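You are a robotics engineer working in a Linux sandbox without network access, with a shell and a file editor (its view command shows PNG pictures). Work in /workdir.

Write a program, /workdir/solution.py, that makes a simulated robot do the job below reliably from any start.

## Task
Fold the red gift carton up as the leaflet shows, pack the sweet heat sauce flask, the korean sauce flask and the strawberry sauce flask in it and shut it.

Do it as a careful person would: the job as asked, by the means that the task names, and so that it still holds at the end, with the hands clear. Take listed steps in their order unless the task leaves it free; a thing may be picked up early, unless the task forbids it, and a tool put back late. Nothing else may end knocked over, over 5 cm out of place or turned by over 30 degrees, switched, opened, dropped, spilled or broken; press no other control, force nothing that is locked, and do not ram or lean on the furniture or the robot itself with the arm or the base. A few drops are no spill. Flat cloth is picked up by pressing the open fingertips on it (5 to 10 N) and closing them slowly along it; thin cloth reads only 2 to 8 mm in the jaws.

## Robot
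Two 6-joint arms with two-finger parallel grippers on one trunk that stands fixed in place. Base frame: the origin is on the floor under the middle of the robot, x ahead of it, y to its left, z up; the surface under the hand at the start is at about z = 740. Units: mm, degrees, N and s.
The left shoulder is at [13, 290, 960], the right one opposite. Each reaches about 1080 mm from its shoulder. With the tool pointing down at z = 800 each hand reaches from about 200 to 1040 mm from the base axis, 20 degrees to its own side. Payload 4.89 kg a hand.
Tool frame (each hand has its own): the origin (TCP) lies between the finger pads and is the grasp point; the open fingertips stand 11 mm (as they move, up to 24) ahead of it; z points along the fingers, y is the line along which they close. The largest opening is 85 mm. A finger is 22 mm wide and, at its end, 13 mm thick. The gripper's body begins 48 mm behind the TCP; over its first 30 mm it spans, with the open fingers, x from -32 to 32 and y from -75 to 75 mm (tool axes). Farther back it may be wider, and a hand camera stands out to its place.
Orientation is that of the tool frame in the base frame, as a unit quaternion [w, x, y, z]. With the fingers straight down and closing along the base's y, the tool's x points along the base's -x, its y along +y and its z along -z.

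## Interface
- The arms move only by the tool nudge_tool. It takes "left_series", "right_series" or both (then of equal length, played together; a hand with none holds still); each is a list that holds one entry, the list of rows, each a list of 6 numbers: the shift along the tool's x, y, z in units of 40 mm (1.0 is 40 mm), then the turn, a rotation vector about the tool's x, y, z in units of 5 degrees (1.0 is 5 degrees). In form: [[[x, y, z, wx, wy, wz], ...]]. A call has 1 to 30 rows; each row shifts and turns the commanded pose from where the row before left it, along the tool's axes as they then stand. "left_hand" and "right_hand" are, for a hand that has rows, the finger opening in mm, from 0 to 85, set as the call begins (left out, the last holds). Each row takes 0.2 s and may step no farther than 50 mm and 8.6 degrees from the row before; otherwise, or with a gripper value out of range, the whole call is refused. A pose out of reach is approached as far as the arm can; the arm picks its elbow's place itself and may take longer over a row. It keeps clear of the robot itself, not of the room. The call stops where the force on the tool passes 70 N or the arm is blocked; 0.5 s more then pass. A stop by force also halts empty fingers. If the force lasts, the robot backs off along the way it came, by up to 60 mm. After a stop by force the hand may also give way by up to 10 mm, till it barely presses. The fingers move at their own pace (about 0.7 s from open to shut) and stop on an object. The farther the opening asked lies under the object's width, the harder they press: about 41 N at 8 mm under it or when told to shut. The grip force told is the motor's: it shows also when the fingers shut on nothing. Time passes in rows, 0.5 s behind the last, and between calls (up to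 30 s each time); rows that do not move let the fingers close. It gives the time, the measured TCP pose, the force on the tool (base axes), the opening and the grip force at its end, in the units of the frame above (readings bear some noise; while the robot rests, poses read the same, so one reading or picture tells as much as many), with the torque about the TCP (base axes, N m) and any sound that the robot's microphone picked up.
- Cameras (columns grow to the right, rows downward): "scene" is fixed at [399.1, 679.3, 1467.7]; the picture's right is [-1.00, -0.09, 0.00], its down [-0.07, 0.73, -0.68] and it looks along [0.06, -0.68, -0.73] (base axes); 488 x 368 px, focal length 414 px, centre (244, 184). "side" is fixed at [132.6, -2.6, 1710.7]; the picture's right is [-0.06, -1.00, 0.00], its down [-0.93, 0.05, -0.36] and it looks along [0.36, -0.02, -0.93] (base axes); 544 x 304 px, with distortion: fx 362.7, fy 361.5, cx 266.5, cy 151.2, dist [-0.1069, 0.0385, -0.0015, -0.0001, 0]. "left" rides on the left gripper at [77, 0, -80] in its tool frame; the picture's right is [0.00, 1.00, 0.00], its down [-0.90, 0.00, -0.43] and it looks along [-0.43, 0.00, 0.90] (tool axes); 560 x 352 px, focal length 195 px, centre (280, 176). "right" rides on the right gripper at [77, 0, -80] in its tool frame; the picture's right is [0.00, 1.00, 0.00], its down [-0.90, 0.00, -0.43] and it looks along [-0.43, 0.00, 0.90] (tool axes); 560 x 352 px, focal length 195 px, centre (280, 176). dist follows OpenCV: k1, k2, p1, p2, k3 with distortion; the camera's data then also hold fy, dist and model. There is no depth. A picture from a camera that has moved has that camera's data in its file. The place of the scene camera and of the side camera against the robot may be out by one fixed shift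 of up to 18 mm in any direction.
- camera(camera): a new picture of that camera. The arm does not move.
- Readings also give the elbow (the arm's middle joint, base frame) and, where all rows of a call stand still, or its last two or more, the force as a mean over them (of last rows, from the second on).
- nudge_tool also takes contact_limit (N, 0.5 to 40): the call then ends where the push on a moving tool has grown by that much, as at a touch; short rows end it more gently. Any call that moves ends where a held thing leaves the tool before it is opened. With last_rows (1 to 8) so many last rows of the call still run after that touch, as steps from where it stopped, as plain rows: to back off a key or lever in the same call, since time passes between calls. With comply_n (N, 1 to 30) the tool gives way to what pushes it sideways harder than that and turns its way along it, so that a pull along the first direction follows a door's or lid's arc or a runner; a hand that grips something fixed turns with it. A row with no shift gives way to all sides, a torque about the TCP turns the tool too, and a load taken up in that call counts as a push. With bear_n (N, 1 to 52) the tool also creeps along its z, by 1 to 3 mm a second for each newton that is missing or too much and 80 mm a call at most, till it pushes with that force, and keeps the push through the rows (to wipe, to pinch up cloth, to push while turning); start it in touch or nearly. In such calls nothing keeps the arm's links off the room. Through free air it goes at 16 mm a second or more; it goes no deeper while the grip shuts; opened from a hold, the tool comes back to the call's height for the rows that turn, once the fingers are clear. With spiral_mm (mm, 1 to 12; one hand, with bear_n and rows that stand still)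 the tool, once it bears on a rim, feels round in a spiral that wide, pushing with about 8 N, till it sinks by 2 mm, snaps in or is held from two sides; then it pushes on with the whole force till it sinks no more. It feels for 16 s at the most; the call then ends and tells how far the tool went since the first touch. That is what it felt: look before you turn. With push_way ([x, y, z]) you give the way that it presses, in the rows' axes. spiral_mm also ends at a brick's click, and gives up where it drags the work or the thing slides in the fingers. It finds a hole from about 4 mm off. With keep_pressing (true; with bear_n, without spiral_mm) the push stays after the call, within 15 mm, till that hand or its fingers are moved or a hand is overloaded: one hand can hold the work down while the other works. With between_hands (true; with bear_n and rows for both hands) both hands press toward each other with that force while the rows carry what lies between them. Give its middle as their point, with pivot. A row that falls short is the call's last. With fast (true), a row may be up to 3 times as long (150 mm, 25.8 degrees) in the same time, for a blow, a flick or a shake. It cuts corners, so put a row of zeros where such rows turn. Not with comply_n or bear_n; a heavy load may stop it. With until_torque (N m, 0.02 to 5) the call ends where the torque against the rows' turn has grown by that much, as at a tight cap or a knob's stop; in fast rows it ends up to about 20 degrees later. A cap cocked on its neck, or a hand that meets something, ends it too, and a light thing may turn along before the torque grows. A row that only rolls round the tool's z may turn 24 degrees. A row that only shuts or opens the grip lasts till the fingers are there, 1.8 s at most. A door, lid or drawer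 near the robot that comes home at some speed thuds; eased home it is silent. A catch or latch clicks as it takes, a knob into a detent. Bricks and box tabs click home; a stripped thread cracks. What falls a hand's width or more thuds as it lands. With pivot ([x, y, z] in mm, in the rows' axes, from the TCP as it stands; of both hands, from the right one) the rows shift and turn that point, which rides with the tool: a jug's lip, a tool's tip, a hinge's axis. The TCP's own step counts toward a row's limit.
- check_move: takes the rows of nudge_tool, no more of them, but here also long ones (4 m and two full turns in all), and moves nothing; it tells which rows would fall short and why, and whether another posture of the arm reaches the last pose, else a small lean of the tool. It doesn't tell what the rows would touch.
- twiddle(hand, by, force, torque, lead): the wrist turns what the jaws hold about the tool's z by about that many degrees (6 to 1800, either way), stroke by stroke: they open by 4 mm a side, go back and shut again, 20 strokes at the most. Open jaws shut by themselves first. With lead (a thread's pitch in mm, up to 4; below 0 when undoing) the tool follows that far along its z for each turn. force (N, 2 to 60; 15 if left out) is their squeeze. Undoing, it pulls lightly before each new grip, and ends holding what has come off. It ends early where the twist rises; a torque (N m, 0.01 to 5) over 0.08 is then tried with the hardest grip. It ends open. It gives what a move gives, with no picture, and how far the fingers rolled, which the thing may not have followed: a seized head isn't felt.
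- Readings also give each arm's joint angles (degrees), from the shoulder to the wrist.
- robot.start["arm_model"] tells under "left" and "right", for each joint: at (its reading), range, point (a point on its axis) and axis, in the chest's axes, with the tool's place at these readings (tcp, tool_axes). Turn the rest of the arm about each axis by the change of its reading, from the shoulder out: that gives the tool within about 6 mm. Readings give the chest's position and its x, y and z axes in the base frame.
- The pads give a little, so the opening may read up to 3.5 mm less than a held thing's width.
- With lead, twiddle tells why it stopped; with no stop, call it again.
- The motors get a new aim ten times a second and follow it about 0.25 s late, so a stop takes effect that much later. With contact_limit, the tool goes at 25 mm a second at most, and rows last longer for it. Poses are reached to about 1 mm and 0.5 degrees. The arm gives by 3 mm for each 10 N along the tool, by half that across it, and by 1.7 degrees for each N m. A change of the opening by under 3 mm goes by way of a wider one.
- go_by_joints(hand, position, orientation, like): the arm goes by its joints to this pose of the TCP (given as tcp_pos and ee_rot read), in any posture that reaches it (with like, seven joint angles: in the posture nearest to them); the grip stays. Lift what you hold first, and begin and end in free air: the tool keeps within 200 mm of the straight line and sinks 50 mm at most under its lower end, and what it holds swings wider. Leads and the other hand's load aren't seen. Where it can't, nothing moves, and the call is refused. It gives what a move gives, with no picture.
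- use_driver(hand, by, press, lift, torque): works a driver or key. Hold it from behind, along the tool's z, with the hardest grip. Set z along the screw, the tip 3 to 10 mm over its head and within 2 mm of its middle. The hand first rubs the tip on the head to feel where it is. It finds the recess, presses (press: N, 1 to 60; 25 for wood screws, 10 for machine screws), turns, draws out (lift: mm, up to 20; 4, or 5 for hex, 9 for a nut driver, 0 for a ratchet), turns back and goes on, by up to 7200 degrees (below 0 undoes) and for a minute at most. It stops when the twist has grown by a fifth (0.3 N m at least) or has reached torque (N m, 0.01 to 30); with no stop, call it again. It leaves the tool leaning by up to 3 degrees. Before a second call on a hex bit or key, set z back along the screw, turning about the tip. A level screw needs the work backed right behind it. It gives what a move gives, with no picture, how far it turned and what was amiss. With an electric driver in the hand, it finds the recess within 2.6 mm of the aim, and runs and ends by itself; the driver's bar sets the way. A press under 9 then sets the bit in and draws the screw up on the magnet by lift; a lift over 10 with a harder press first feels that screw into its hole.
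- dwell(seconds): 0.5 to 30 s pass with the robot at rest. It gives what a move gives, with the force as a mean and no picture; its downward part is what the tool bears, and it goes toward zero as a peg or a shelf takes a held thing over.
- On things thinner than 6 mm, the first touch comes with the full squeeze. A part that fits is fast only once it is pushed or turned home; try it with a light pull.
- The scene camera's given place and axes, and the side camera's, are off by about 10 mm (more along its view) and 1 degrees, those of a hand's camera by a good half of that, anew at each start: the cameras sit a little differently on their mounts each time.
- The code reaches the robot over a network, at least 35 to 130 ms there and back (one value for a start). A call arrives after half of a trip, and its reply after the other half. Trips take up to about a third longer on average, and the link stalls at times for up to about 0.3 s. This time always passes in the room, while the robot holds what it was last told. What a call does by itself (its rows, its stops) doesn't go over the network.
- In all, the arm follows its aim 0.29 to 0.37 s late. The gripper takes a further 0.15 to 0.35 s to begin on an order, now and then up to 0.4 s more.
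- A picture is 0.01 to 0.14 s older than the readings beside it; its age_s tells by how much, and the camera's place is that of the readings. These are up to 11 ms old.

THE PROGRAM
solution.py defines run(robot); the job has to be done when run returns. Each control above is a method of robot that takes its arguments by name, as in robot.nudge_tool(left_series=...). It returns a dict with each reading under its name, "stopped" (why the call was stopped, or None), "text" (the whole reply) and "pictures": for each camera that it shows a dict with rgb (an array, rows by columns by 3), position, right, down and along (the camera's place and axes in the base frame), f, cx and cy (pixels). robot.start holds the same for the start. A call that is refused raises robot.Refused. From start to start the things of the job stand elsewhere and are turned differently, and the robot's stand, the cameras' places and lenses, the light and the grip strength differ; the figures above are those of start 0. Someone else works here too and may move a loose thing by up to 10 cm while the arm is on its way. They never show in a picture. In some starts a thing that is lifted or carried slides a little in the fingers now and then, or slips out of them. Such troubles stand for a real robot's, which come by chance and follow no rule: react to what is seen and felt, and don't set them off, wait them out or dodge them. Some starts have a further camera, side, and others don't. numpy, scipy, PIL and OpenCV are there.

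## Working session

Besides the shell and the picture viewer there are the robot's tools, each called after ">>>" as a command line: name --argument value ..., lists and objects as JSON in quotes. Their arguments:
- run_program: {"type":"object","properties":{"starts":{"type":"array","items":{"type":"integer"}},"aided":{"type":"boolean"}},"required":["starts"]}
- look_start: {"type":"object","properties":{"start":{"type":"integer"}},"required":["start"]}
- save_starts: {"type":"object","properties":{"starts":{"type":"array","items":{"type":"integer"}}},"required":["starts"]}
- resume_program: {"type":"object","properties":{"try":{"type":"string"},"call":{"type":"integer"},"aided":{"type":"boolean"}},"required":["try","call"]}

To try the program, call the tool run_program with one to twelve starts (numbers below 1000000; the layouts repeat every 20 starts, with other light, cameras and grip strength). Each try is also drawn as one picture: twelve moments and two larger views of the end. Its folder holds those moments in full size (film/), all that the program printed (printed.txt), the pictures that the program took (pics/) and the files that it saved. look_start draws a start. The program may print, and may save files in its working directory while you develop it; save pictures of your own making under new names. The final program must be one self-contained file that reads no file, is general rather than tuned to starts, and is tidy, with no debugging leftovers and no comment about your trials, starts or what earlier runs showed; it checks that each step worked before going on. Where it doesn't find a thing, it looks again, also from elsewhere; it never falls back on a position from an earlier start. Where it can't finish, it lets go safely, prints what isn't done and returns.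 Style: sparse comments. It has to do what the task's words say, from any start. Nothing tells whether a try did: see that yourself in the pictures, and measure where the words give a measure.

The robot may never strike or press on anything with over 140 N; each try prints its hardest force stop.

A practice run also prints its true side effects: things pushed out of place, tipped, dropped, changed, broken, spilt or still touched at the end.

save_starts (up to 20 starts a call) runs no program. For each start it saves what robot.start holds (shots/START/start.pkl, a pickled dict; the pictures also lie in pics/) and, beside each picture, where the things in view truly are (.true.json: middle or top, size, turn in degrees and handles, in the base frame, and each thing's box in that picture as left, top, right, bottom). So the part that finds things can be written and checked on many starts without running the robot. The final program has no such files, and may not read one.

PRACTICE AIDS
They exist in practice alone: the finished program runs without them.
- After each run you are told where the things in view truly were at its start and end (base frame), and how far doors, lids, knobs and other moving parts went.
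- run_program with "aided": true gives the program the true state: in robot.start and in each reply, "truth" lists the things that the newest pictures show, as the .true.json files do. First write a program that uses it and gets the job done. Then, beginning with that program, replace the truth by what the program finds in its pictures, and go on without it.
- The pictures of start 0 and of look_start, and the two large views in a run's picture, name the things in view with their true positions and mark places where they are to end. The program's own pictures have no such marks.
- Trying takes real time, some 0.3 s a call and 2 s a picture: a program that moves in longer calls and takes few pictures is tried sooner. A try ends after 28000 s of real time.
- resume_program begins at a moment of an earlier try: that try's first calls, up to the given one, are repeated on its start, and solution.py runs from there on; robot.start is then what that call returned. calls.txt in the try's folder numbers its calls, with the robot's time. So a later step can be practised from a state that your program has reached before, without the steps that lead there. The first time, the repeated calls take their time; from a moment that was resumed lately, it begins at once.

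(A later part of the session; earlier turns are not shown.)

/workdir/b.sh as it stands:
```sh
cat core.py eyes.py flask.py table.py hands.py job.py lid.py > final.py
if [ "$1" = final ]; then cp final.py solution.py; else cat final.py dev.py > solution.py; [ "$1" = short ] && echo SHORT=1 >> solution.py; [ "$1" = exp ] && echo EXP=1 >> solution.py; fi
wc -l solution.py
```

```bash
cd /workdir && ./b.sh final && cat flask.py table.py dev.py lg.sh
```

```text
1334 solution.py


FLASKS = 'sweet heat', 'korean', 'strawberry'


def find_flask(view, name, middle, far, top=21):
    """The middle and the yaw of the named flask within far of middle, by the print and the colours of its label."""
    middle = vec(*middle[:2], TABLE + top)
    white = np.sqrt(np.maximum(view.rgb[..., 1] - np.maximum(view.rgb[..., 0] - view.rgb[..., 1], 0), 25))
    white[morph(view.rgb.min(2) > 215, cv2.MORPH_DILATE, 7)] = 7  # glare lies on the glossy flask, not on its label
    white = cv2.GaussianBlur(white, (0, 0), view.f / max(80, view.pixels(middle)[1][2]))
    layers = np.dstack([white, view.tint + np.float32((0.17, 0.2)), np.ones_like(white)])

    def grid(more, pitch):
        return np.meshgrid(*(pitch * np.arange(-((d + more) // pitch), (d + more) // pitch + 1) for d in (35, 20)))

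    def mean(layer, part):
        return cv2.matchTemplate(layer, part / part.sum(), cv2.TM_CCORR)

    def match(middle, far, yaw, pitch):
        def band(y0, width, length):
            return np.float32(np.clip((width - abs(y - y0)) / pitch + 0.5, 0, 1) * np.clip((length - abs(x)) / pitch + 0.5, 0, 1))

        x, y = grid(0, pitch)
        word = band(2, 5, 17 if name == 'korean' else 25)
        look = band(-4.5, 14.5, 29.5) - 0.55 * word - 0.15 * band(-10, 2, 22) + 0.35 * band(16, 2.5, 17)
        plain, head = band(-11, 6, 27), band(16, 4, 29)
        x, y = grid(far, pitch)
        places = middle + np.stack([x, y, 0 * x], -1) @ turn(EZ, yaw).T
        uv, c = view.pixels(places)
        uv[c[..., 2] < 10] = -9
        white, u, v, seen = cv2.split(sample(layers, uv))
        red, yellow = mean(u, head), mean(v, head)
        kinds = (red > 0.4) & (abs(yellow / red.clip(0.4)) < 0.25), (abs(red) < 0.2) & (yellow < 0.05), (red > 0.2) & (yellow < -0.25 * red)
        score = cv2.matchTemplate(white, cv2.GaussianBlur(look, (0, 0), 1.8 / pitch), cv2.TM_CCOEFF_NORMED)
        score *= kinds[FLASKS.index(name)] & (mean(white, plain) > mean(white, head) + 2.5) & (mean(seen, plain + head) > 0.95)
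        i, j = np.unravel_index(score.argmax(), score.shape)
        return score[i, j], yaw, places[i + len(look) // 2, j + len(look.T) // 2]

    rough = sorted(match(middle, far + 10, yaw, 2.5) for yaw in range(0, 360, 10))[-5:]
    fine = [match(place, 6, yaw + d, 1) for _, yaw, place in rough for d in np.arange(-6, 7, 1.5)]
    score, yaw, label = max(fine, key=lambda found: found[0])
    return (label + turn(EZ, yaw) @ (10, 2, 0), yaw) if score > 0.77 else None


class Table:
    """The free top of the table, as seen while the blank lay flat, and the places on it where the arms can work."""
    CELL, CORNER = 5, vec(100, -700)

    def __init__(self, views, shape, q):
        x, y = self.CORNER[:, None, None] + self.CELL * np.mgrid[:220, :340]
        cells = np.stack([x, y, np.full(x.shape, TABLE)], -1)
        free = np.any([morph(view.lookup(view.wood, cells), cv2.MORPH_OPEN, 4) for view in views], 0).astype(np.uint8)
        points = self.cell(shape.inside(q, -8)[:, :2])[:, ::-1].astype(np.int32).copy()
        for k in range(len(shape.parents)):
            cv2.fillConvexPoly(free, cv2.convexHull(points[shape.panel[shape.straight] == k]), 1)
        free = morph(morph(free, cv2.MORPH_CLOSE, 3), cv2.MORPH_OPEN, 5)
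        parts = cv2.connectedComponents(free.astype(np.uint8), connectivity=4)[1]
        free = parts == parts[tuple(self.cell(q[:2]))]
        strip = np.where(free, x, np.nan)[:, (y[0] > 150) & (y[0] < 450) & free.any(0)]
        self.front, self.back = np.median(np.nanmin(strip, 0)), np.median(np.nanmax(strip, 0))
        free &= x <= self.back
        self.things = self.distance(free | (x < self.front + 30))
        self.tall = self.distance(free | (x < self.back - 255))
        self.outline = cv2.convexHull(np.float32(shape.rim[:, :2]))[:, 0]
        self.outline = np.r_[self.outline, shape.rim[::8, :2]]

    def cell(self, points):
        return np.clip(np.round((points - self.CORNER) / self.CELL).astype(int), 0, (219, 339))

    def distance(self, free):
        outside, inside = (cv2.distanceTransform(m.astype(np.uint8), cv2.DIST_L2, 5) for m in (free, ~free))
        return (outside - inside) * self.CELL

    def room(self, field, points, poses):
        """How far points of the carton's frame keep from the things of field, for each pose."""
        x, y, yaw = np.moveaxis(poses, -1, 0)[..., None]
        u, v = np.transpose(points)
        cells = self.cell(np.stack([x + u * cos(yaw) - v * sin(yaw), y + u * sin(yaw) + v * cos(yaw)], -1))
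        return field[cells[..., 0], cells[..., 1]].min(-1)

    def cramp(self, poses, flat):
        """By how much a pose misses what raising the back wall (flat) or the other walls needs, in mm."""
        x, y, yaw = np.moveaxis(poses, -1, 0)
        if flat:
            body = np.r_[self.outline, [(80, 310)]]
            limits = [x + np.interp(yaw, (-90, -75, -60, -45), (424, 412, 376, 318)) - self.back, x - 560, 400 - x, y - 380,
                      y - 230 - 1.3 * (x - 400) - 3.5 * (yaw + 90), 4 * (-92 - yaw), 4 * (yaw + 55), self.front + 140 - x]
        else:
            body = np.r_[self.outline[self.outline[:, 1] < 53], [(255, 15), (255, -15), (-255, 0)]]
            arm = (325, 45), (275, 70), (225, 88), (175, 120), (125, 120), (75, 120)
            limits = [x + 335 - self.back, 490 - x, x - 590, y + 0.75 * (x - 515) + 2 * (yaw + 84) - 375, y - 330 - 5.5 * (yaw + 92),
                      4 * (-94 - yaw), 4 * (yaw + 78), self.front + 152 - x, 170 - y, -self.room(self.tall, arm, poses)]
        return np.max(limits + [10 - self.room(self.things, body, poses)], 0)

    def goal(self, flat, near):
        poses = np.mgrid[400:591:8, 170:381:8, -92:-55:2.0].reshape(3, -1).T
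        return poses[np.argmin(np.maximum(self.cramp(poses, flat), -22) + 0.03 * self.apart(poses, near))]

    @staticmethod
    def apart(a, b):
        return np.linalg.norm((a - b) * (1, 1, 4), axis=-1)

    def way(self, start, goal):
        """The pose to slide the flat blank to next: the goal, or one from which the goal has a free way."""
        def rub(a, b):
            poses = a + (b - a) * np.linspace(0.1, 1, 10)[:, None, None]
            return np.maximum(enough - self.room(self.things, self.outline, poses), self.front + 130 - poses[..., 0]).max(0).clip(0)

        enough = min(14, self.room(self.things, self.outline, np.array([start, goal])).min() - 3)
        stops = np.mgrid[380:701:20, 170:431:20, 0:0.8:0.25].reshape(3, -1).T
        stops[:, 2] = start[2] + (goal[2] - start[2]) * stops[:, 2]
        stops = stops[self.apart(stops, start) > 30]
        cost = np.maximum(rub(start, stops), rub(stops, goal)) + 0.02 * (self.apart(start, stops) + self.apart(stops, goal))
        return goal if rub(start, goal[None])[0] + 0.02 * self.apart(start, goal) < cost.min() + 4 else stops[cost.argmin()]


import pickle,sys,time as _time
_LOG=open('log.txt','w')
np.set_printoptions(precision=1,suppress=True,linewidth=250)
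def log(*a):
    _LOG.write(' '.join(('%.1f'%x if isinstance(x,float) else str(x)) for x in a)+'\n'); _LOG.flush()
_NAMES={'front':'front wall','back':'back wall','lid':'lid','flap':'tuck flap'}
for _h in HAND.values():
    for _a,_b in {'front ear':'front ear','back ear':'back ear','wing':'lid wing','outer':'outer wall','top':'wall top','inner':'inner wall'}.items(): _NAMES[_h+' '+_a]=_h+' '+_b
_SHORT={k:''.join(w[0] for w in k.split()) if ' ' in k else k[:2] for k in _NAMES}
def _who(skip=('play','go','shift','grip','look','confirm','approach','travel','picture','take','_who','keep_hold','press','hold_down','<listcomp>','<genexpr>')):
    f=sys._getframe(1); o=[]
    while f:
        n=f.f_code.co_name
        if n in skip and not o: last=n
        elif n not in('run','_run'):
            return '%s:%d'%(n,f.f_lineno), last
        else: return n,''
        f=f.f_back
class Count:
    def __init__(s,robot): s.r=robot; s.n=0; s.start=robot.start; s.Refused=robot.Refused
    def __getattr__(s,k):
        def f(**a):
            s.n+=1; return getattr(s.r,k)(**a)
        return f
_Job=Job
class Job(_Job):
    def __init__(s,robot):
        super().__init__(Count(robot)); s.T={}; s.fresh=set(); s.note(robot.start); s.npic=0; s.first=s.T.get('red gift carton')
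    def note(s,r):
        for t in r.get('truth') or []: k=t['name'].replace('red gift carton ',''); s.T[k]=t; s.fresh.add(k)
    def take(s,r):
        super().take(r); s.note(r); t=r.get('text','')
        if r.get('stopped') and 'changed by as much' not in r['stopped']: log('   STOP',r['stopped'][:130])
        for l in t.split('\n'):
            if any(w in l for w in('short','sound','click','heard','thud')): log('   TXT',l[:160])
        return r
    def play(s,ways,*a,**k):
        r=super().play(ways,*a,**k); w=_who()
        for h in ways:
            o=[x for x in HAND if x not in ways and np.linalg.norm(s.felt(x))>3]
            log('  %s %s'%w,HAND[h][0],s.tip(h),'F',s.felt(h),'g',s.opening(h),*(['other',s.felt(o[0])] if o else []))
        return r
    def picture(s,h):
        v=super().picture(h); p=dict(v.picture); p['rgb']=cv2.imencode('.jpg',p['rgb'],[cv2.IMWRITE_JPEG_QUALITY,97,cv2.IMWRITE_JPEG_SAMPLING_FACTOR,cv2.IMWRITE_JPEG_SAMPLING_FACTOR_444])[1]
        with open('snaps.pkl','ab') as f: pickle.dump(dict(tag=_who()[0],cam=HAND[h],n=s.robot.n,pic=p,truth=s.now.get('truth'),known={k:v.get('now') for k,v in s.T.items()},q=s.q.copy(),doubt=s.doubt.copy(),drift=s.drift.copy(),mounts=s.eyes.mounts.copy(),wood=dict(s.eyes.wood),now={k:v for k,v in s.now.items() if k not in('pictures','truth','text','arm_model')}),f)
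        s.npic+=1
        return v
    def look(s,*a,**k):
        s.fresh=set(); q0=s.q.copy(); share=super().look(*a,**k); c=s.T.get('red gift carton'); o=''
        for n,j in s.index.items():
            t=s.T[_NAMES[n]]['now'] if _NAMES[n] in s.fresh else None
            if abs(s.q[j])>3.5 or (t and abs(t)>3.5): o+=' %s=%d'%(_SHORT[n],round(s.q[j]))+('' if t is None or abs(t-s.q[j])<3.5 else '(%d)'%round(t))
        e=''
        if c and 'red gift carton' in s.fresh: e='err %s %.1f%s'%(s.C.T@vec(*(s.q[:2]-c['centre'][:2]),0)*1,s.q[2]-c['yaw'],' tilt%d'%c['tilt'] if c['tilt'] else ''); e=e.replace('  0. ]',']').replace(' 0. ]',']')
        log('LOOK',_who()[0],'p%d t%d'%(s.npic-2,s.now['time']),'%.2f'%share,s.q[:3],'moved %.0f'%Table.apart(q0[:3],s.q[:3]),e,'|'+o)
        return share
    def survey(s):
        super().survey(); t=s.table; B=t.goal(False,vec(515,250,-86)); A=t.goal(True,B)
        log('SURVEY',s.q[:3],'front',t.front,'back',t.back,'A',A,t.cramp(A,True),'B',B,t.cramp(B,False),s.eyes.mounts.ravel())
    def calibrate(s):
        super().calibrate(); log('CALIB',s.q[:3],s.eyes.mounts.ravel())
        if SHORT:
            s.bring(True); log('CRAMP',s.table.cramp(s.q[:3],True))
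            for n in FLASKS:
                for f in s.seek(n): break
            raise Failed('short')
    def drag(s,goal,flat): log('DRAG',s.q[:3],'->',goal); super().drag(goal,flat)
    def let_go(s): log('FAILED',sys.exc_info()[1]); super().let_go()
_find=find_flask
def find_flask(view,name,*a):
    r=_find(view,name,*a); t=_J[0].T.get(name+' sauce flask')
    log('FLASK',name,_who(('find_flask',))[0],r and (r[0][:2],round(r[1])),t and (t['centre'],t['yaw'],t['tilt'])); return r
_J=[]; _init=Job.__init__
def _i(s,r): _J[:]=[s]; _init(s,r)
Job.__init__=_i
SHORT=0
EXP=0
_Job2=Job
class Job(_Job2):
    def shut(s):
        if EXP and round(s.first['centre'][0]) in (325,505,464):
            def truth(tag):
                s.fresh=set(); s.picture(R); s.picture(L)
                log('EXP',tag,*['%s=%s'%(k,s.T[k]['now'] if k in s.fresh else None) for k in('back wall','lid','tuck flap','front wall')],s.T['red gift carton']['centre'],s.T['red gift carton']['yaw'])
            s.go(R, [(vec(190, -40, 205), tool(-EY))], 0); s.hold_rim(R)
            def at(t):
                M=tool(-EX,EY*tan(np.interp(t,(100,170),(28,10))))
                return vec(-10,53,72.5)+62*wall_way(t)+1.5*wall_way(t-90)+M[:,1]*np.interp(t,(140,175),(13,6)),M
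            p,M=at(100); s.travel({L:(p+EY*15,M,0)},240)
            s.go(L,sweep(at,5,[100],[174]),step=10,contact_limit=12); truth('sabotage')
            tip,M=s.tip(L),s.axes(L); s.go(L,[(tip-M[:,2]*d,M) for d in(*range(3,31,3),45,70,100)],loaded=True)
            log('INSPECT',s.inspect(),s.slope())
        super().shut()
#!/bin/bash
# lg.sh run pattern : compact log
cut -c1-260 $(ls -d /workdir/runs/*$1* | tail -1)/log.txt | sed 's/^LOOK //; s/ lfe=\(89\|90\) lbe=\(89\|90\)//; s/ [lr]o=\(89\|90\) [lr]t=93 [lr]i=86//g; s/ rfe=\(89\|90\) rbe=\(89\|90\)//; s/stopped in row //; s/; the commanded pose is now.*//; s/  */ /g; s/\[ /[/g'
```

```bash
cd /workdir && cat job.py
```

```text
class Walls(Hands):
    """Folds the blank into an open box."""

    def survey(self):
        views = []
        for x, z, roll in ((560, 1020, 0), (470, 1050, -25), (400, 1000, 20), (640, 1080, 25), (450, 1100, 0)):
            ways = {s: [(vec(x, 110 - s * 215, z), turn(EZ, s * roll) @ tool(-EX))] for s in HAND}
            self.play(ways, {s: 85 for s in HAND})
            views += [self.picture(s) for s in HAND]
            if len(views) > 4:
                q = self.eyes.search(views[2:], np.r_[500, 200, self.q[2:]], 280, range(-230, 130, 8), 14)
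                self.eyes.mounts[:] = 0
                fit = self.eyes.fit(views, q, np.r_[20, 20, 6, self.q[3:] + 0.01], calibrate=True)
                if fit.share > 0.75 and fit.score > 200:
                    self.q = fit.q
                    self.table = Table(self.eyes.learn_wood(views, fit.q), self.eyes.shape, fit.q)
                    return
        raise Failed('the flat carton is not to be seen')

    def calibrate(self):
        views = []
        for k in range(3):
            self.approach({s: (vec(s * 150, 15 * k, 130), tool((-EY, s * EX, s * EX + EY)[k]), 85) for s in HAND}, 100)
            views += self.views
        self.q = self.eyes.fit(views, self.q, np.r_[10, 10, 3, 0 * self.q[3:] + 0.01], calibrate=True).q

    def drag(self, goal, flat):
        """Slides the blank by pressing on it with both hands, at spots that suit both arms."""
        start = self.q[:3].copy()
        goal = start + (goal - start) * min(1, 54 / max(1, abs(goal[2] - start[2])))
        end = goal + (goal - start) * min(0.12, 12 / Table.apart(goal, start))

        def frame(t):
            x, y, yaw = start + (end - start) * t
            return vec(x, y, TABLE), turn(EZ, yaw)

        def strain(pair):
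            worst = 0
            for origin, C in map(frame, (0, 0.5, 1)):
                at = {s: origin + C @ p for s, p in pair.items()}
                far = [np.hypot(at[s][0] - 60, at[s][1] + 420 * s) for s in HAND]
                edge = self.table.front + 25 - min(at[s][0] for s in HAND)
                worst = max(worst, 400 - min(far), max(far) - 840, 220 - at[L][1] + at[R][1], edge)
            return worst

        spots = [vec(s * u, v, 0) for u, v in ((138, 0), (100, -85), (100, 85), (50, 170), (0, -90), (0, 0)) for s in HAND]
        spots = min(({L: p, R: q} for p in spots for q in spots), key=strain) if flat else {s: s * EX * 138 for s in HAND}
        M = frame(0.5)[1].T @ tool(-EX)
        self.travel({s: (spots[s] + EZ * 30, M, 0) for s in HAND})
        self.look()
        if Table.apart(start, self.q[:3]) > 20:
            return
        self.play({s: [self.world(spots[s] + EZ * 4.5, M, 0)] for s in HAND})
        self.play({s: [] for s in HAND}, still=5, bear_n=15)
        held = {s: self.local(self.pose(s)[0]) for s in HAND}
        far = max(np.linalg.norm(frame(1)[0] + frame(1)[1] @ held[s] - self.pose(s)[0]) for s in HAND)
        way = [frame(t) for t in steps(0, 1, 5 / far)]
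        self.play({s: [(origin + C @ held[s], C @ self.axes(s)) for origin, C in way] for s in HAND}, loaded=True)
        self.play({s: [(self.pose(s)[0] + EZ * h, self.pose(s)[1]) for h in (8, 90)] for s in HAND}, loaded=True)
        self.q[:3] = goal
        self.look(shift=12)

    def bring(self, flat):
        """Slides the blank to where there is room to raise the back wall (flat) or the other walls."""
        table = self.table
        goal = table.goal(False, vec(515, 250, -86))
        if flat:
            goal = table.goal(True, goal)
        for tries in range(8):
            if table.cramp(self.q[:3], flat) < max(-4, table.cramp(goal, flat) + 6) + 2 * tries:
                return
            self.drag(table.way(self.q[:3], goal) if flat else goal, flat)
        raise Failed('the carton does not slide to a free place')

    @staticmethod
    def over(s, x, gap, lean, y=0):
        return vec(s * x, y, 20), tool(s * EX, s * EX * tan(lean)), gap

    def hold_side(self, s, height=130):
        tip, M, gap = self.over(s, 141, 64, 30)
        self.travel({s: (tip, M, min(gap, self.gap[s]))}, height)
        if self.gap[s] < gap:
            self.go(s, [(tip, M)], gap, still=2)
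        self.hold_down(s)

    def pinch_flap(self):
        for _ in range(3):
            if self.angle('flap') < 15:
                M = tool(-EY, -EY * tan(1))
                self.approach({R: self.over(R, 10, 0, 25, 10), L: (vec(0, 304, 15), M, 0)}, restore=partial(self.bring, True))
                self.hold_down(R, 42)
                self.raise_edge(L, vec(0, 287, 0), EY, (64.5, 62, 62), M)
                self.expect({'flap': 28})
            M = tool(-EX, EY * tan(20))
            self.travel({L: (vec(0, 261.5, 19) - M[:, 2] * 35, M, 50), R: self.over(R, 141, 0, 30)}, 60)
            self.hold_side(R, 10)
            if self.confirm('flap', 15, 60, 0):
                self.go(L, [(vec(0, 261.5, 19), M), (vec(0, 235.2, 37.2), M)], step=12)
                self.grip(L, 0)
                if self.on_card(L):
                    return
                self.go(L, [(self.tip(L) - M[:, 2] * 40, M)], 50, wait=3)
        raise Failed('the tuck flap cannot be gripped')

    def back_wall(self):
        """Raises the back wall by the lid, whose own crease is bent backward so that it stays out of the way."""
        root = vec(0, 51.5, 1.5)

        def axes(deg):
            return tool(-EX, EY * tan(90 - deg))

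        def taut(chain, flap, r):
            return root + 170.7 * wall_way(chain) + r * wall_way(flap), axes(flap)

        def at(wall, lid, d=92):
            return root + 71 * wall_way(wall) + d * wall_way(lid), axes(lid)

        self.bring(True)
        self.calibrate()
        self.bring(True)
        self.pinch_flap()
        r = np.linalg.norm(self.tip(L)[1:] - (222.2, 1.5))
        self.go(L, sweep(taut, 6, (2, 70, r - 4), (50, 70, r), (112, 112, r), (130, 114, r)))
        self.go(L, sweep(taut, 6, (130, 114, r), (112, 112, r), (64, 83, r)))
        self.go(L, [taut(64, 83, -5)], 26, wait=3, step=12)
        self.go(L, [at(63, 66)], 0, still=3)
        if not self.on_card(L):
            raise Failed('the lid has left the fingers')
        self.go(L, sweep(at, 6, (63, 66), (59, 56), (63, 45), (72, 45), (90, 50), (125, 70), (153, 84)))
        if self.felt(L)[2] < 9:
            raise Failed('the lid folds instead of the back wall')
        self.go(L, [], still=16, bear_n=52)
        self.go(L, sweep(at, 6, (160, 84), (135, 66), (85, 50)))
        p, M = at(85, 56, 182)
        self.go(L, [at(85, 50, 110), (p, M), (p - EX * 100, M)], 40, wait=2, step=30)
        self.expect({'back': 85, 'lid': -40, 'flap': 2, 'left back ear': -39, 'right back ear': -39})
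        if not self.confirm('back', 68, 105, 60):
            raise Failed('the back wall does not stand')

    def front_wall(self):
        def at(deg):
            A = tool(-EY, vec(0.2, -np.interp(deg, (60, 120, 170), (0.2, 0.12, 0.1)), 0))
            p = self.behind(vec(-28, -51.5, 1.5), vec(0, -cos(deg), sin(deg)), vec(0, -sin(deg), -cos(deg)), 71, 56, A)
            return p + A[:, 2] * min(0, p[2] - 10), A

        def on_edge(deg):
            return vec(-34, -51.5 - 71 * cos(deg), 5.5 + 71 * sin(deg)), tool(-EY, EX * 0.2)

        self.bring(False)
        for _ in range(3):
            if self.angle('front') < 15:
                M = tool(-EY, EY * tan(1))
                self.approach({L: self.over(L, 42, 44, 40, -2)}, restore=partial(self.bring, False))
                self.approach({R: (vec(-30, -139.5, 15), M, 0)}, 90)
                self.hold_down(L, 42)
                self.raise_edge(R, vec(-30, -122.5, 0), -EY, (71, 69, 69), M)
                self.expect({'front': 30})
                self.hold_side(L, 10)
            if self.confirm('front', 15, 110, 0):
                first = self.angle('front') - 8
                p, A = at(first)
                self.go(R, [(p - EY * 20 + EZ * 30, A), (p - EY * 20, A)] + [at(t) for t in steps(first, 126, 8)])
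                self.go(R, [on_edge(t) for t in (133, 138, 143, 148, 153)], step=8)
                self.go(R, [], still=16, bear_n=45, push_way=-EZ)
                self.go(R, [on_edge(t) for t in (150, 143, 138, 133)], step=8)
                self.go(R, [at(t) for t in steps(126, 78, 7)])
                self.shift(R, -EY * 15)
                self.expect({'front': 92, 'left front ear': -40, 'right front ear': -40})
                if self.confirm('front', 78, 110, 65, 35):
                    return
        raise Failed('the front wall does not stand')

    @staticmethod
    def fork(s, f, deg, lean=8, r=33, off=0, out=0, slant=0):
        """Fingertips astride the ear of side s on the back (f = 1) or front (f = -1) wall, which leans outward."""
        up, inward = vec(0, f * sin(lean), cos(lean)), vec(0, -f * cos(lean), sin(lean))
        u, v = (s * EX * cos(a) + inward * sin(a) for a in (deg, max(deg, -15)))
        z = -up * cos(slant) - v * sin(slant)
        x = f * (v * cos(slant) - up * sin(slant))
        h = 43 - 7 * min(slant / 30, 1)
        return vec(80 * s, 51.5 * f, 1.5) + u * r + up * h - inward * off - z * out, np.c_[x, np.cross(z, x), z]

    def ear(self, s, f):
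        """Swings an ear in between the loosely shut fingers, and far beyond its place, since it springs back."""
        def at(deg, **more):
            slant = np.interp(deg, (10, 80), (46, 0)) if f > 0 else 0
            r = np.interp(deg, (10, 80, 105, 135), (28, 32, 32, 41))
            p, M = self.fork(s, f, deg, np.interp(deg, (100, 150), (8, 4)), r, slant=slant, **more)
            return p, turn(EX, np.interp(deg, (90, 135), (0, 16)) * (f > 0)) @ M

        name = HAND[s] + (' back ear' if f > 0 else ' front ear')
        for _ in range(3):
            first = self.angle(name)
            if first > 10:
                self.approach({s: (*at(first, out=45), 34)}, 150)
                self.go(s, [at(first)], step=20)
            elif f > 0:
                first = 0
                self.approach({s: (*at(0, off=18, out=55), 56)}, 150)
                self.go(s, [at(0, off=18)], step=20)
                self.go(s, [at(0, off=2)], 30, step=8)
            else:
                first = -15
                self.approach({s: (*at(-36, out=40), 50)}, 85)
                self.go(s, [at(-36), at(-15)], step=20)
            self.go(s, [at(first)], 6, still=2)
            self.go(s, [at(t) for t in steps(first, 154, 7)])
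            self.go(s, [at(t) for t in steps(154, 86, 7)] + [at(86, out=20), at(86, out=42)], 10)
            self.expect({name: 78})
            if self.confirm(name, 60, 110, 45, 10, -35):
                return
        raise Failed('the %s does not stay in' % name)

    def ears(self):
        self.travel({R: self.over(R, 141, 64, 30)})
        for s in (L, R):
            self.hold_side(-s, 10 if s == L else 130)
            self.ear(s, 1)
            self.ear(s, -1)

    def under(self, s, gap, root, bend, lean):
        """Where the outer finger bears on the inner wall, with the outer wall and the fold above it at these angles."""
        def u(deg):
            return s * EX * cos(deg) + EZ * sin(deg)

        A = tool(-EY, s * EX * tan(lean))
        hinge = s * EX * 83.3 + EZ * 1.5 + 70.8 * u(root) + 7 * u(root + bend / 4)
        p = self.behind(hinge, u(root + bend), u(root + bend - 90), 68, 45, A, 6.5 if gap else 13)
        return p + (u(-lean) * (gap / 2 + 6.5) if gap else 0), A

    def swing(self, s, gap, *stations):
        self.go(s, sweep(partial(self.under, s, gap), 7, *stations), step=18)

    @staticmethod
    def floor(s):
        return vec(s * 30, 0, 20), tool(-EY, s * EX * 0.25), 0

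    def outer_wall(self, s):
        out = s * EX
        outer, top, inner = (HAND[s] + part for part in (' outer', ' top', ' inner'))
        for _ in range(3):
            if self.angle(inner) < 15:
                M = tool(out, -out * tan(1))
                self.approach({-s: self.floor(-s), s: (out * 246.5 + EZ * 15, M, 28)}, 100 if s == L else 150, -s)
                self.hold_down(-s, 42)
                self.raise_edge(s, out * 229.5, out, (75, 67, 66), M)
                self.expect({inner: 27})
            root = max(0, self.angle(outer) - 3)
            p, A = self.under(s, 0, root, 22, 35)
            p[2] = max(p[2], 11)
            self.travel({s: (p + out * 25, A, 0)}, 60)
            if self.confirm(inner, 15, 70, 0):
                self.go(s, [(p, A)], step=15)
                self.swing(s, 0, (root, 22, 35), (root + 14, 48, 35), (44, 58, 22), (86, 60, 26), (44, 30, 22))
                self.shift(s, out * 25 + EZ * 10)
                self.expect({outer: 36, inner: 27})
                self.expect({top: 2}, 1, 0.5)
                if self.confirm(outer, 24, 60, 15, 0):
                    return
        raise Failed('the %s wall does not come up' % outer)

    def outer_walls(self):
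        for s in (L, R):
            self.outer_wall(s)

    def roll(self, s):
        """Stands the outer wall up and rolls the inner one over the ears, until it lies in the fingers' fork."""
        def rest():
            return self.angle(side + ' outer') + 4, self.angle(side + ' top') + self.angle(side + ' inner') - 3, 22

        out, side = s * EX, HAND[s]
        p, A = self.under(s, 66, *rest())
        self.approach({s: (p + out * 24, A, 24)}, 150)
        p, A = self.under(s, 66, *rest())
        self.go(s, [(p + out * 24, A)], 66, still=1)
        self.go(s, [(p, A)], step=18)
        self.swing(s, 66, rest(), (55, 56, 22), (86, 68, 26), (90, 92, 20))
        self.go(s, [(out * 63 + EZ * 60, tool(-EY, out * tan(16)))], 48, step=6)
        self.expect({side + ' outer': 89, side + ' top': 11, side + ' inner': 95, side + ' back ear': 90, side + ' front ear': 90}, 3)

    def seat(self, f):
        """Stands the back or front wall upright by its left ear, so that its ears lie low under the side's fold."""
        name, hinge, back = 'back' if f > 0 else 'front', vec(0, 51.5 * f, 1.5), turn(EX, -7.5 if f > 0 else 5)
        for least in (81, 80, 78):
            self.approach({L: (*self.fork(L, f, 80, 12, 30, out=42), 30)}, 85)
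            self.go(L, [self.fork(L, f, 80, 12, 30)], step=20)
            self.go(L, [self.fork(L, f, 88, 12, 30)], 0, still=3)
            lean = 12
            for limit in (6, 8, 11):
                if lean > 0:
                    self.go(L, [self.fork(L, f, 88, t, 30) for t in steps(lean, -14, 1.6)], contact_limit=limit)
                    lean = np.degrees(np.arcsin(-f * self.axes(L)[1, 2]))
            self.go(L, [(hinge + back @ (self.tip(L) - hinge), back @ self.axes(L))], astep=2)
            self.go(L, [(self.tip(L) + EZ * h, self.axes(L)) for h in (3, 45)], 26, wait=3, step=22)
            self.expect({name: 85}, 5)
            if self.confirm(name, least, 100):
                return
        raise Failed('the %s wall does not stay upright' % name)

    def tuck(self, s):
        out, M = s * EX, tool(-EY)
        self.clicks = 0
        self.go(s, [(out * 62 + EZ * 36, M)], step=6)
        for gap in (36, 24, 16):
            self.go(s, [(out * (87 - gap / 2) + EZ * 34, M)], gap, still=1)
        self.go(s, [self.astride(s)], step=6)

    @staticmethod
    def astride(s):
        return vec(s * 79.5, 22, 24), tool(-EY, -EY * tan(25))

    def bear(self, s, gap, force):
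        for _ in range(3):
            self.go(s, [], gap, still=6, bear_n=force, keep_pressing=True, push_way=-EZ)
            if self.felt(s)[2] > 0.7 * force or self.clicks:
                break

    def latch(self, s):
        """Bears on the fold with the palm while the fingers squeeze the tab over its slot and then let it sink."""
        side = HAND[s]
        for k in range(6):
            if k and not self.clicks:
                self.go(s, [self.astride(s)], 20, wait=2, step=6)
                self.go(s, [self.astride(s)], 2, still=3)
            for gap, force in ((2, 12), (2, 40), (9, 48), (13, 48)) if k % 2 else ((17, 20), (10, 46), (2, 12), (2, 36), (13, 48)):
                if not self.clicks:
                    self.bear(s, gap, force)
        if not self.clicks:
            raise Failed('the %s tab does not click home' % side)
        self.expect({side + ' outer': 90, side + ' top': 93, side + ' inner': 86, side + ' back ear': 89, side + ' front ear': 89}, 0.5, 0)

    def unpress(self, s):
        self.go(s, [(self.tip(s) + EZ * 6, self.axes(s))], 36, wait=3, still=1)
        self.go(s, [(s * EX * 76 + EZ * 100 - EY * 12, self.axes(s))], step=20)
        self.travel({s: self.park(s)}, 150)

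    def park(self, s):
        return vec(s * 235, -20, 170), tool(-EY), self.gap[s]

    def slide(self, goal):
        """Slides the box along the table by the wall that the right hand holds."""
        tip, M = self.tip(R) + EZ * 2, self.axes(R)
        self.go(R, [(tip, M)], still=1)
        self.q[:3] = goal
        self.go(R, [(tip, M)], step=12, astep=2)

    def inner_walls(self):
        self.roll(R)
        self.seat(1)
        self.seat(-1)
        self.travel({L: self.floor(L)}, 85)
        self.hold_down(L)
        self.tuck(R)
        self.latch(R)
        self.bear(R, 0, 35)
        self.roll(L)
        self.tuck(L)
        self.latch(L)
        self.unpress(L)
        self.look()
        self.slide(vec(525, 235, -88))
        self.unpress(R)
        self.look(*({side + ' outer': 55, side + ' top': 30, side + ' inner': 70} for side in HAND.values()), shift=6)
        if min(self.angle(side + ' outer') for side in HAND.values()) < 80:
            raise Failed('a side wall has sprung open')
```

```bash
cd /workdir && ./lg.sh 053_start367 | grep -n "" | sed -n '/flap:/,$p' | cut -c1-200 | head -90
```

```text
31: pinch_flap:798 approach r [10. 10.6 21. ] F [-0.6 -0.3 0.1] g 0.0
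32: pinch_flap:798 approach l [0.6 304.4 15.4] F [-0.3 -0.1 0.5] g 0.0
33:pinch_flap:798 p16 t31 0.95 [424.7 251.6 -68.4] moved 2 err [-1. -1. 0.] -0.4 |
34: pinch_flap:799 hold_down r [10.5 10.2 8.4] F [-0.2 0.5 0.1] g 0.0
35: pinch_flap:799 hold_down r [9.5 11.3 7. ] F [5.5 -4.9 19.8] g 0.0
36: pinch_flap:799 hold_down r [9.5 11.4 6.8] F [6.5 -4. 32.1] g 0.0
37: pinch_flap:799 hold_down r [9.5 11.4 6.9] F [3.4 -3. 35.7] g 0.0
38: raise_edge:687 go l [-0.1 303.8 3.7] F [0. 0.1 -0.5] g 0.0 other [2.9 -2.4 35.1]
39: raise_edge:690 go l [0.7 304.7 -0.2] F [-0.2 -1. 3. ] g 0.0
40: raise_edge:692 go r [9.1 12.1 7. ] F [6.9 -6.2 25.2] g 0.0
41: raise_edge:692 go r [9. 12.1 6.9] F [4.8 -6.1 33.2] g 0.0
42: raise_edge:692 go r [9.1 12.2 6.9] F [4.2 -5.4 36.8] g 0.0
43: raise_edge:692 go l [0.2 300.4 1. ] F [0.5 8.8 0.3] g 0.0 other [3.6 -5.4 37.1]
44: raise_edge:698 go l [0. 298.1 23.9] F [0.8 14.5 1.4] g 0.0 other [3. -5.4 37.1]
45: raise_edge:698 go l [-0. 282. 46.1] F [0.1 7.2 4.3] g 0.0 other [4.4 -4.9 37.3]
46: raise_edge:698 go l [-0. 268.8 56.5] F [-2.4 9. 7.9] g 0.0 other [4.1 -5.4 36.9]
47: raise_edge:702 go l [2.2 309.9 55.9] F [1.2 0.8 0.4] g 0.0 other [4.3 -5.7 38. ]
48: lift:665 go r [8.8 9.4 15.9] F [0.4 -0.5 0.7] g 0.0
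49: pinch_flap:803 travel l [-2.2 273. 51. ] F [-0.4 -0.1 -0.6] g 50.0
50: pinch_flap:803 travel r [140.8 1. 19.2] F [0.5 0. 0. ] g 0.0
51: hold_side:789 travel r [141.8 0.1 20.3] F [-0.3 -0.7 -0.4] g 0.0
52: hold_side:791 go r [140.3 -0.8 19.9] F [-0.1 -0. 0.1] g 64.1
53: hold_side:792 hold_down r [140.2 -0.6 10.2] F [0.2 0.2 0.8] g 64.1
54: hold_side:792 hold_down r [140.2 0. 7.4] F [4.5 -2.5 18.9] g 66.1
55: hold_side:792 hold_down r [140. 0. 7.1] F [4. -3.2 31.2] g 66.8
56: hold_side:792 hold_down r [140.1 -0.2 7.3] F [3.1 -2.6 35.1] g 68.0
57:pinch_flap:805 p18 t71 0.95 [427.2 251.3 -68. ] moved 3 err [1.1 0.9] 0.0 | fl=26
58: pinch_flap:806 go l [-0.9 234.8 36.4] F [0.8 2.9 0.1] g 50.1 other [4.5 -2.4 34.3]
59: pinch_flap:807 grip l [-0.5 231. 32.4] F [-0.1 -1.7 0.6] g 2.9 other [2.8 -3.5 34.7]
60: back_wall:831 go l [-0.9 -68.9 159.4] F [0.7 3.8 -3.1] g 2.9 other [3. -3.7 34.6]
61: back_wall:832 go l [2.6 130.6 183.2] F [1. -1.9 -3.3] g 2.9 other [1.5 -4.4 35.9]
62: back_wall:833 go l [-0.3 126.3 149.8] F [0.2 0.2 0.3] g 26.0 other [0.9 -4.6 34.8]
63: back_wall:834 go l [-0.2 121.2 149.9] F [-0.5 0.9 2.3] g 3.1 other [1. -4. 35.]
64: back_wall:837 go l [0.5 -0.3 136. ] F [-2.8 0.9 26.6] g 3.1 other [1.8 -3.6 34.1]
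65: back_wall:840 go l [1. -1. 108.2] F [-4.4 3.7 40.6] g 3.5 other [1.1 -3.1 34.2]
66: back_wall:841 go l [0.3 112.5 137.5] F [1.4 0.6 0.1] g 3.5 other [0.9 -4.1 35.6]
67: back_wall:843 go l [-98.1 159.9 223.6] F [-0.7 1. -0.4] g 40.1 other [1.6 -3.9 34.3]
68:back_wall:845 p20 t105 0.86 [426. 253.3 -67.6] moved 3 err [-0.2 0.1] 0.4 | ba=83 li=-39 fl=3 lbe=-37 rbe=-43(-39)
69:DRAG [426. 253.3 -67.6] -> [496. 250. -90.]
70: lift:665 go r [139.8 -4.4 18.6] F [-0.6 0. 0.1] g 68.7
71: drag:757 travel l [-140.7 -0.1 28.3] F [-0. -0.6 -0.8] g 0.2
72: drag:757 travel r [138.7 -0.3 31.3] F [0.6 -0.2 -0.6] g 0.0
73:drag:758 p22 t111 0.88 [425. 253.2 -67.7] moved 1 err [-0.2 0.1] 0.3 | ba=82 li=-39 lbe=-37 rbe=-43(-39)
74: drag:761 play l [-138. 0.6 3.2] F [0.5 -0.6 -0.4] g 0.2
75: drag:761 play r [139. -0.6 3.5] F [-0.6 0.6 -0.6] g 0.0
76: drag:762 play l [-138.1 0.5 2.5] F [-0.7 -1.7 13.9] g 0.2
77: drag:762 play r [139.2 -0.6 2.5] F [1.6 -3.4 13.2] g 0.0
78: drag:766 play l [-92.4 128.6 2.4] F [-3.1 -6.2 15.1] g 0.2
79: drag:766 play r [157.7 13.1 2.4] F [-2.6 -2.4 12.8] g 0.0
80: drag:767 play l [-92.5 129.6 86.6] F [-1.5 0.4 0.6] g 0.2
81: drag:767 play r [157.8 11.2 87.3] F [-0.4 0.1 -0.4] g 0.0
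82:drag:769 p24 t123 0.93 [494.5 251.5 -88.8] moved 5 err [0.5 0.5] 0.2 | ba=79 li=-39 lbe=-38 rbe=-42
83: front_wall:861 approach l [-42.8 -1.9 21. ] F [-0.4 -0.1 0.1] g 43.5
84:front_wall:861 p26 t128 0.91 [494.9 249.7 -88.8] moved 2 err [2.3 0.9] 0.2 | ba=80 li=-41 lbe=-39 rbe=-41
85: front_wall:862 approach r [-31.3 -139. 14.9] F [0.3 0.6 0. ] g 0.0
86:front_wall:862 p28 t131 0.96 [495.1 250.2 -88.9] moved 1 err [1.8 1.1] 0.1 | ba=81 li=-41 lbe=-40 rbe=-41
87: front_wall:863 hold_down l [-43.8 -3.5 10.9] F [0.3 -0. 1. ] g 43.5
88: front_wall:863 hold_down l [-43.5 -2.7 9.4] F [-4.9 -4.4 25.2] g 44.9
89: front_wall:863 hold_down l [-43.4 -3.1 9.2] F [-4.7 -4.9 36.3] g 46.0
90: raise_edge:687 go r [-28.8 -139.5 3.1] F [-0.6 0.2 -0.2] g 0.0 other [-5.2 -3.9 35.4]
91: raise_edge:690 go r [-29.3 -138.7 -0.1] F [0.6 -0.3 1. ] g 0.0 other [0.5 0.2 3.7]
92: raise_edge:692 go l [-43.2 -2.4 9.5] F [-6.4 -6.7 32. ] g 45.2
93: raise_edge:692 go l [-43.4 -3. 9.4] F [-1.9 -3.9 38.5] g 46.4
94: raise_edge:692 go r [-29.3 -132.1 -0.1] F [1.4 -9.5 2.5] g 0.0 other [-2.3 -2.2 37.7]
95: raise_edge:698 go r [-29.2 -127.6 23.5] F [-0.2 -11.9 0.5] g 0.0 other [-1.4 -2.5 37.2]
96: raise_edge:698 go r [-29.3 -111. 50.5] F [2.9 -10.2 5.1] g 0.0 other [-2.5 -1.3 38.3]
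97: raise_edge:698 go r [-29.3 -94.4 63. ] F [1.3 -7.2 9.6] g 0.0 other [-2. -2.1 37.5]
98: raise_edge:702 go r [-29.4 -147.7 61.1] F [0. 0.3 0.4] g 0.0 other [-2. -2.1 37.6]
99: lift:665 go l [-41.2 -4.2 24.2] F [-0.1 -0.7 0.1] g 49.2
100: hold_side:789 travel l [-141.9 1. 21.5] F [0.2 0.1 -0.5] g 44.2
101: hold_side:791 go l [-139.9 -0.4 19. ] F [-0.3 0.3 -0.1] g 64.6
102: hold_side:792 hold_down l [-140.9 -0.6 9.4] F [-0.5 -0.1 -0.9] g 64.6
103: hold_side:792 hold_down l [-139.9 0.3 7.2] F [-4.2 -2.2 26.4] g 66.7
104: hold_side:792 hold_down l [-139.8 0.2 7.1] F [-1.7 -1.6 34.7] g 68.0
105:front_wall:867 p30 t163 0.95 [498.4 251.5 -89.4] moved 4 err [1.5 0.4] 0.6 | fr=29 ba=80 li=-39 lbe=-42(-37) rbe=-39
106: front_wall:870 go r [-27.5 -30.7 49.4] F [-0.7 -3.3 0.3] g 0.0 other [-0.6 -2.4 34.4]
107: front_wall:871 go r [-35.4 10.2 45. ] F [0.8 -7.6 15.7] g 0.0 other [-0.8 -1.4 34.9]
108: front_wall:872 go r [-35.4 22.4 19.6] F [2.9 7. 34.7] g 0.0 other [-1.7 -1.8 34. ]
109: front_wall:873 go r [-32.4 -10.4 43.9] F [0.4 -1.1 1. ] g 0.0 other [0.1 -2.2 35.3]
110: front_wall:874 go r [-27.9 -76.1 52.5] F [-0.5 0.6 -0.1] g 0.0 other [-1.2 -1.7 34.3]
111: front_wall:875 shift r [-28.2 -90.5 53.3] F [0.7 -0.2 0. ] g 0.0 other [-0.7 -1.4 33.9]
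112:front_wall:877 p32 t181 0.89 [498.3 251.4 -89.5] moved 0 err [0.6 0.3] 0.5 | fr=95 ba=81 li=-38 lfe=-38 lbe=-43(-37) rfe=-37 rbe=-37
113: ears:923 travel r [139.5 1.1 19.1] F [-0.9 -0.8 0.1] g 64.2 other [0.8 -1.6 34.8]
114: hold_side:789 travel r [141.4 -0.8 19.7] F [-0.2 -0.7 -0.4] g 64.2 other [-1.6 -2. 36.3]
115: hold_side:792 hold_down r [141.2 -1.3 9.6] F [-0.4 -0.5 0. ] g 64.2 other [-0.2 -2.7 36.3]
116: hold_side:792 hold_down r [140.7 -0.6 7.5] F [4.7 -0.6 17.5] g 65.5 other [-1.3 -1.6 34.8]
117: hold_side:792 hold_down r [140.6 -0.3 7.3] F [4.3 -2.4 29.6] g 66.8 other [-1.1 -1.6 34.2]
118: hold_side:792 hold_down r [140.6 -0.4 7.2] F [3.5 -2. 34.5] g 67.5 other [-1.2 -1.6 34. ]
119: lift:665 go l [-135.8 -5.7 22.2] F [0.4 -0.3 0.7] g 69.0 other [3.2 -2.8 36.2]
120: ear:907 approach l [-149.4 80.3 72.4] F [-0.2 0.3 -0.3] g 55.8 other [2.3 -2. 35. ]
```

```bash
cd /workdir && ./lg.sh 053_start375 | grep -n "" | sed -n '/seek:/,$p' | cut -c1-200 | head -50; ls runs/053_start375 runs/053_start367; cat runs/053_start367/calls.txt | tail -150 | head -5 | cut -c1-300
```

```text
265: seek:1084 travel r [361.4 -96.9 192.2] F [-0.4 -0.7 -0.5] g 85.1
266:FLASK sweet heat seek:1085 (array([575.2, -112.5]), 174) ([573.0, -113.0, 752.0], 175.0, 0)
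267: pick:1096 travel r [351.6 38.5 69.1] F [0.6 0.4 0.4] g 70.3
268:FLASK sweet heat pick:1097 (array([591.1, -137.9]), 172) ([590.0, -138.0, 752.0], 171.0, 0)
269: pick:1096 travel r [381.2 83. 104.1] F [0.5 -0.1 0.6] g 70.3
270:FLASK sweet heat pick:1097 (array([591.2, -137.7]), 172) ([590.0, -138.0, 752.0], 171.0, 0)
271: pick:1104 go r [377.5 53.6 30.9] F [-0.9 -0.8 0.6] g 70.3
272: pick:1105 go r [376. 53.1 20.5] F [0.4 -0.4 1. ] g 70.3
273: pick:1107 go r [375.7 52.8 26.7] F [0.8 -0.1 0.5] g 70.3
274: pick:1108 grip r [375.5 52.7 22.9] F [0.1 0.1 0.1] g 55.0
275: pick:1109 go r [376.7 53.4 20.8] F [-1.2 -0.2 1.3] g 55.0
276: pick:1110 grip r [376.4 53. 20.7] F [0.7 -1.2 8.1] g 0.1
277: pick:1112 go r [375.8 53. 69. ] F [-0.5 0. 0.5] g 70.4
278: pick:1096 travel r [376.4 52.2 70.3] F [0.1 0.4 -0.3] g 66.4
279:FLASK sweet heat pick:1097 (array([591. , -143.6]), 174) ([590.0, -143.0, 752.0], 172.0, 0)
280: pick:1104 go r [382.1 55.2 31.2] F [-0.8 -0.5 -0.5] g 66.4
281: pick:1105 go r [383.1 52.8 20.8] F [-0.1 -0.8 0.9] g 66.4
282: pick:1107 go r [381.9 53. 26.5] F [0.1 -0.6 0.4] g 66.4
283: pick:1108 grip r [381.7 52.8 23.9] F [0.1 0.1 0.1] g 55.2
284: pick:1109 go r [382. 52.9 20.9] F [0.7 1. 1. ] g 55.2
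285: pick:1110 grip r [381.5 53.1 20.6] F [0.6 -0.4 8.4] g 0.1
286: pick:1112 go r [382.4 52. 69. ] F [0.2 0.1 -0.3] g 65.7
287: pick:1096 travel r [379. 24. 121.1] F [-0.2 0.3 0.3] g 59.8
288:FLASK sweet heat pick:1097 (array([592.8, -139.1]), 168) ([592.0, -139.0, 752.0], 169.0, 0)
289: pick:1104 go r [377.6 54.4 29.5] F [-0.1 0.9 0.4] g 59.8
290: pick:1105 go r [376.9 55.7 20.8] F [1.3 0.2 0.9] g 60.6
291: pick:1107 go r [379.1 54.8 26.9] F [-0.4 -0.2 0.8] g 60.3
292: pick:1108 grip r [378.9 54.8 25.8] F [0.2 0.3 -0.2] g 55.1
293: pick:1109 go r [378.1 54.8 20.7] F [-0.4 -0.9 1.3] g 55.1
294: pick:1110 grip r [378.1 54.6 20.5] F [0.5 -1.4 7.7] g 0.0
295: pick:1112 go r [377.3 54.8 69.5] F [-0.9 0.5 1. ] g 60.6
296: pick:1096 travel r [378.4 54.2 69.4] F [0.3 -0. 0. ] g 58.0
297:FLASK sweet heat pick:1097 (array([595.4, -132.2]), 168) ([594.0, -132.0, 752.0], 168.0, 0)
298: pick:1104 go r [370.9 58.3 31.7] F [0. 0.4 -0.2] g 58.0
299: pick:1105 go r [371.1 57.3 20.7] F [-1. 0.1 0.6] g 58.0
300: pick:1107 go r [370.8 57.9 26.6] F [0. 0. 0.2] g 58.0
301: pick:1108 grip r [370.8 58.1 26.2] F [-0.1 -0. 0.2] g 55.5
302: pick:1109 go r [370.4 58.4 20.5] F [-0.5 -0.8 0.6] g 55.5
303: pick:1110 grip r [371.1 57.7 20.5] F [0.4 -1.1 8.6] g 0.0
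304: pick:1112 go r [370.3 58.3 69.2] F [0.7 0.1 -0.5] g 58.2
305: pick:1096 travel r [370.3 58.3 69.6] F [0.8 0.6 0.3] g 65.8
306:FLASK sweet heat pick:1097 (array([597.2, -130.2]), 168) ([596.0, -130.0, 752.0], 167.0, 0)
307: pick:1104 go r [369.6 59.3 31.7] F [0.2 0.1 0.2] g 65.8
308: pick:1105 go r [369.7 59.2 20.7] F [-0.4 -0.1 -0.3] g 65.8
309: pick:1107 go r [368.9 60.4 26.4] F [0.5 -0.1 0.1] g 65.8
310: pick:1108 grip r [369. 60.3 24. ] F [-0.2 0.1 0. ] g 54.8
311: pick:1109 go r [369.5 60. 20.9] F [-1. 0.1 -0.3] g 54.8
312: pick:1110 grip r [369.4 60.1 20.6] F [0.4 -1.3 8.1] g 0.2
313: pick:1112 go r [369.6 59.4 69.1] F [0.7 0.6 -0.2] g 66.1
314: seek:1084 travel r [435.2 -21.2 190.5] F [-0.6 0.1 0.1] g 85.2
runs/053_start367:
calls.txt
film
film.png
log.txt
pics
printed.txt
snaps.pkl
solution.py

runs/053_start375:
calls.txt
film
film.png
log.txt
pics
printed.txt
snaps.pkl
solution.py
386 660.6 s camera
387 664.5 s nudge_tool
388 664.6 s camera
389 664.7 s camera
390 665.6 s nudge_tool
```

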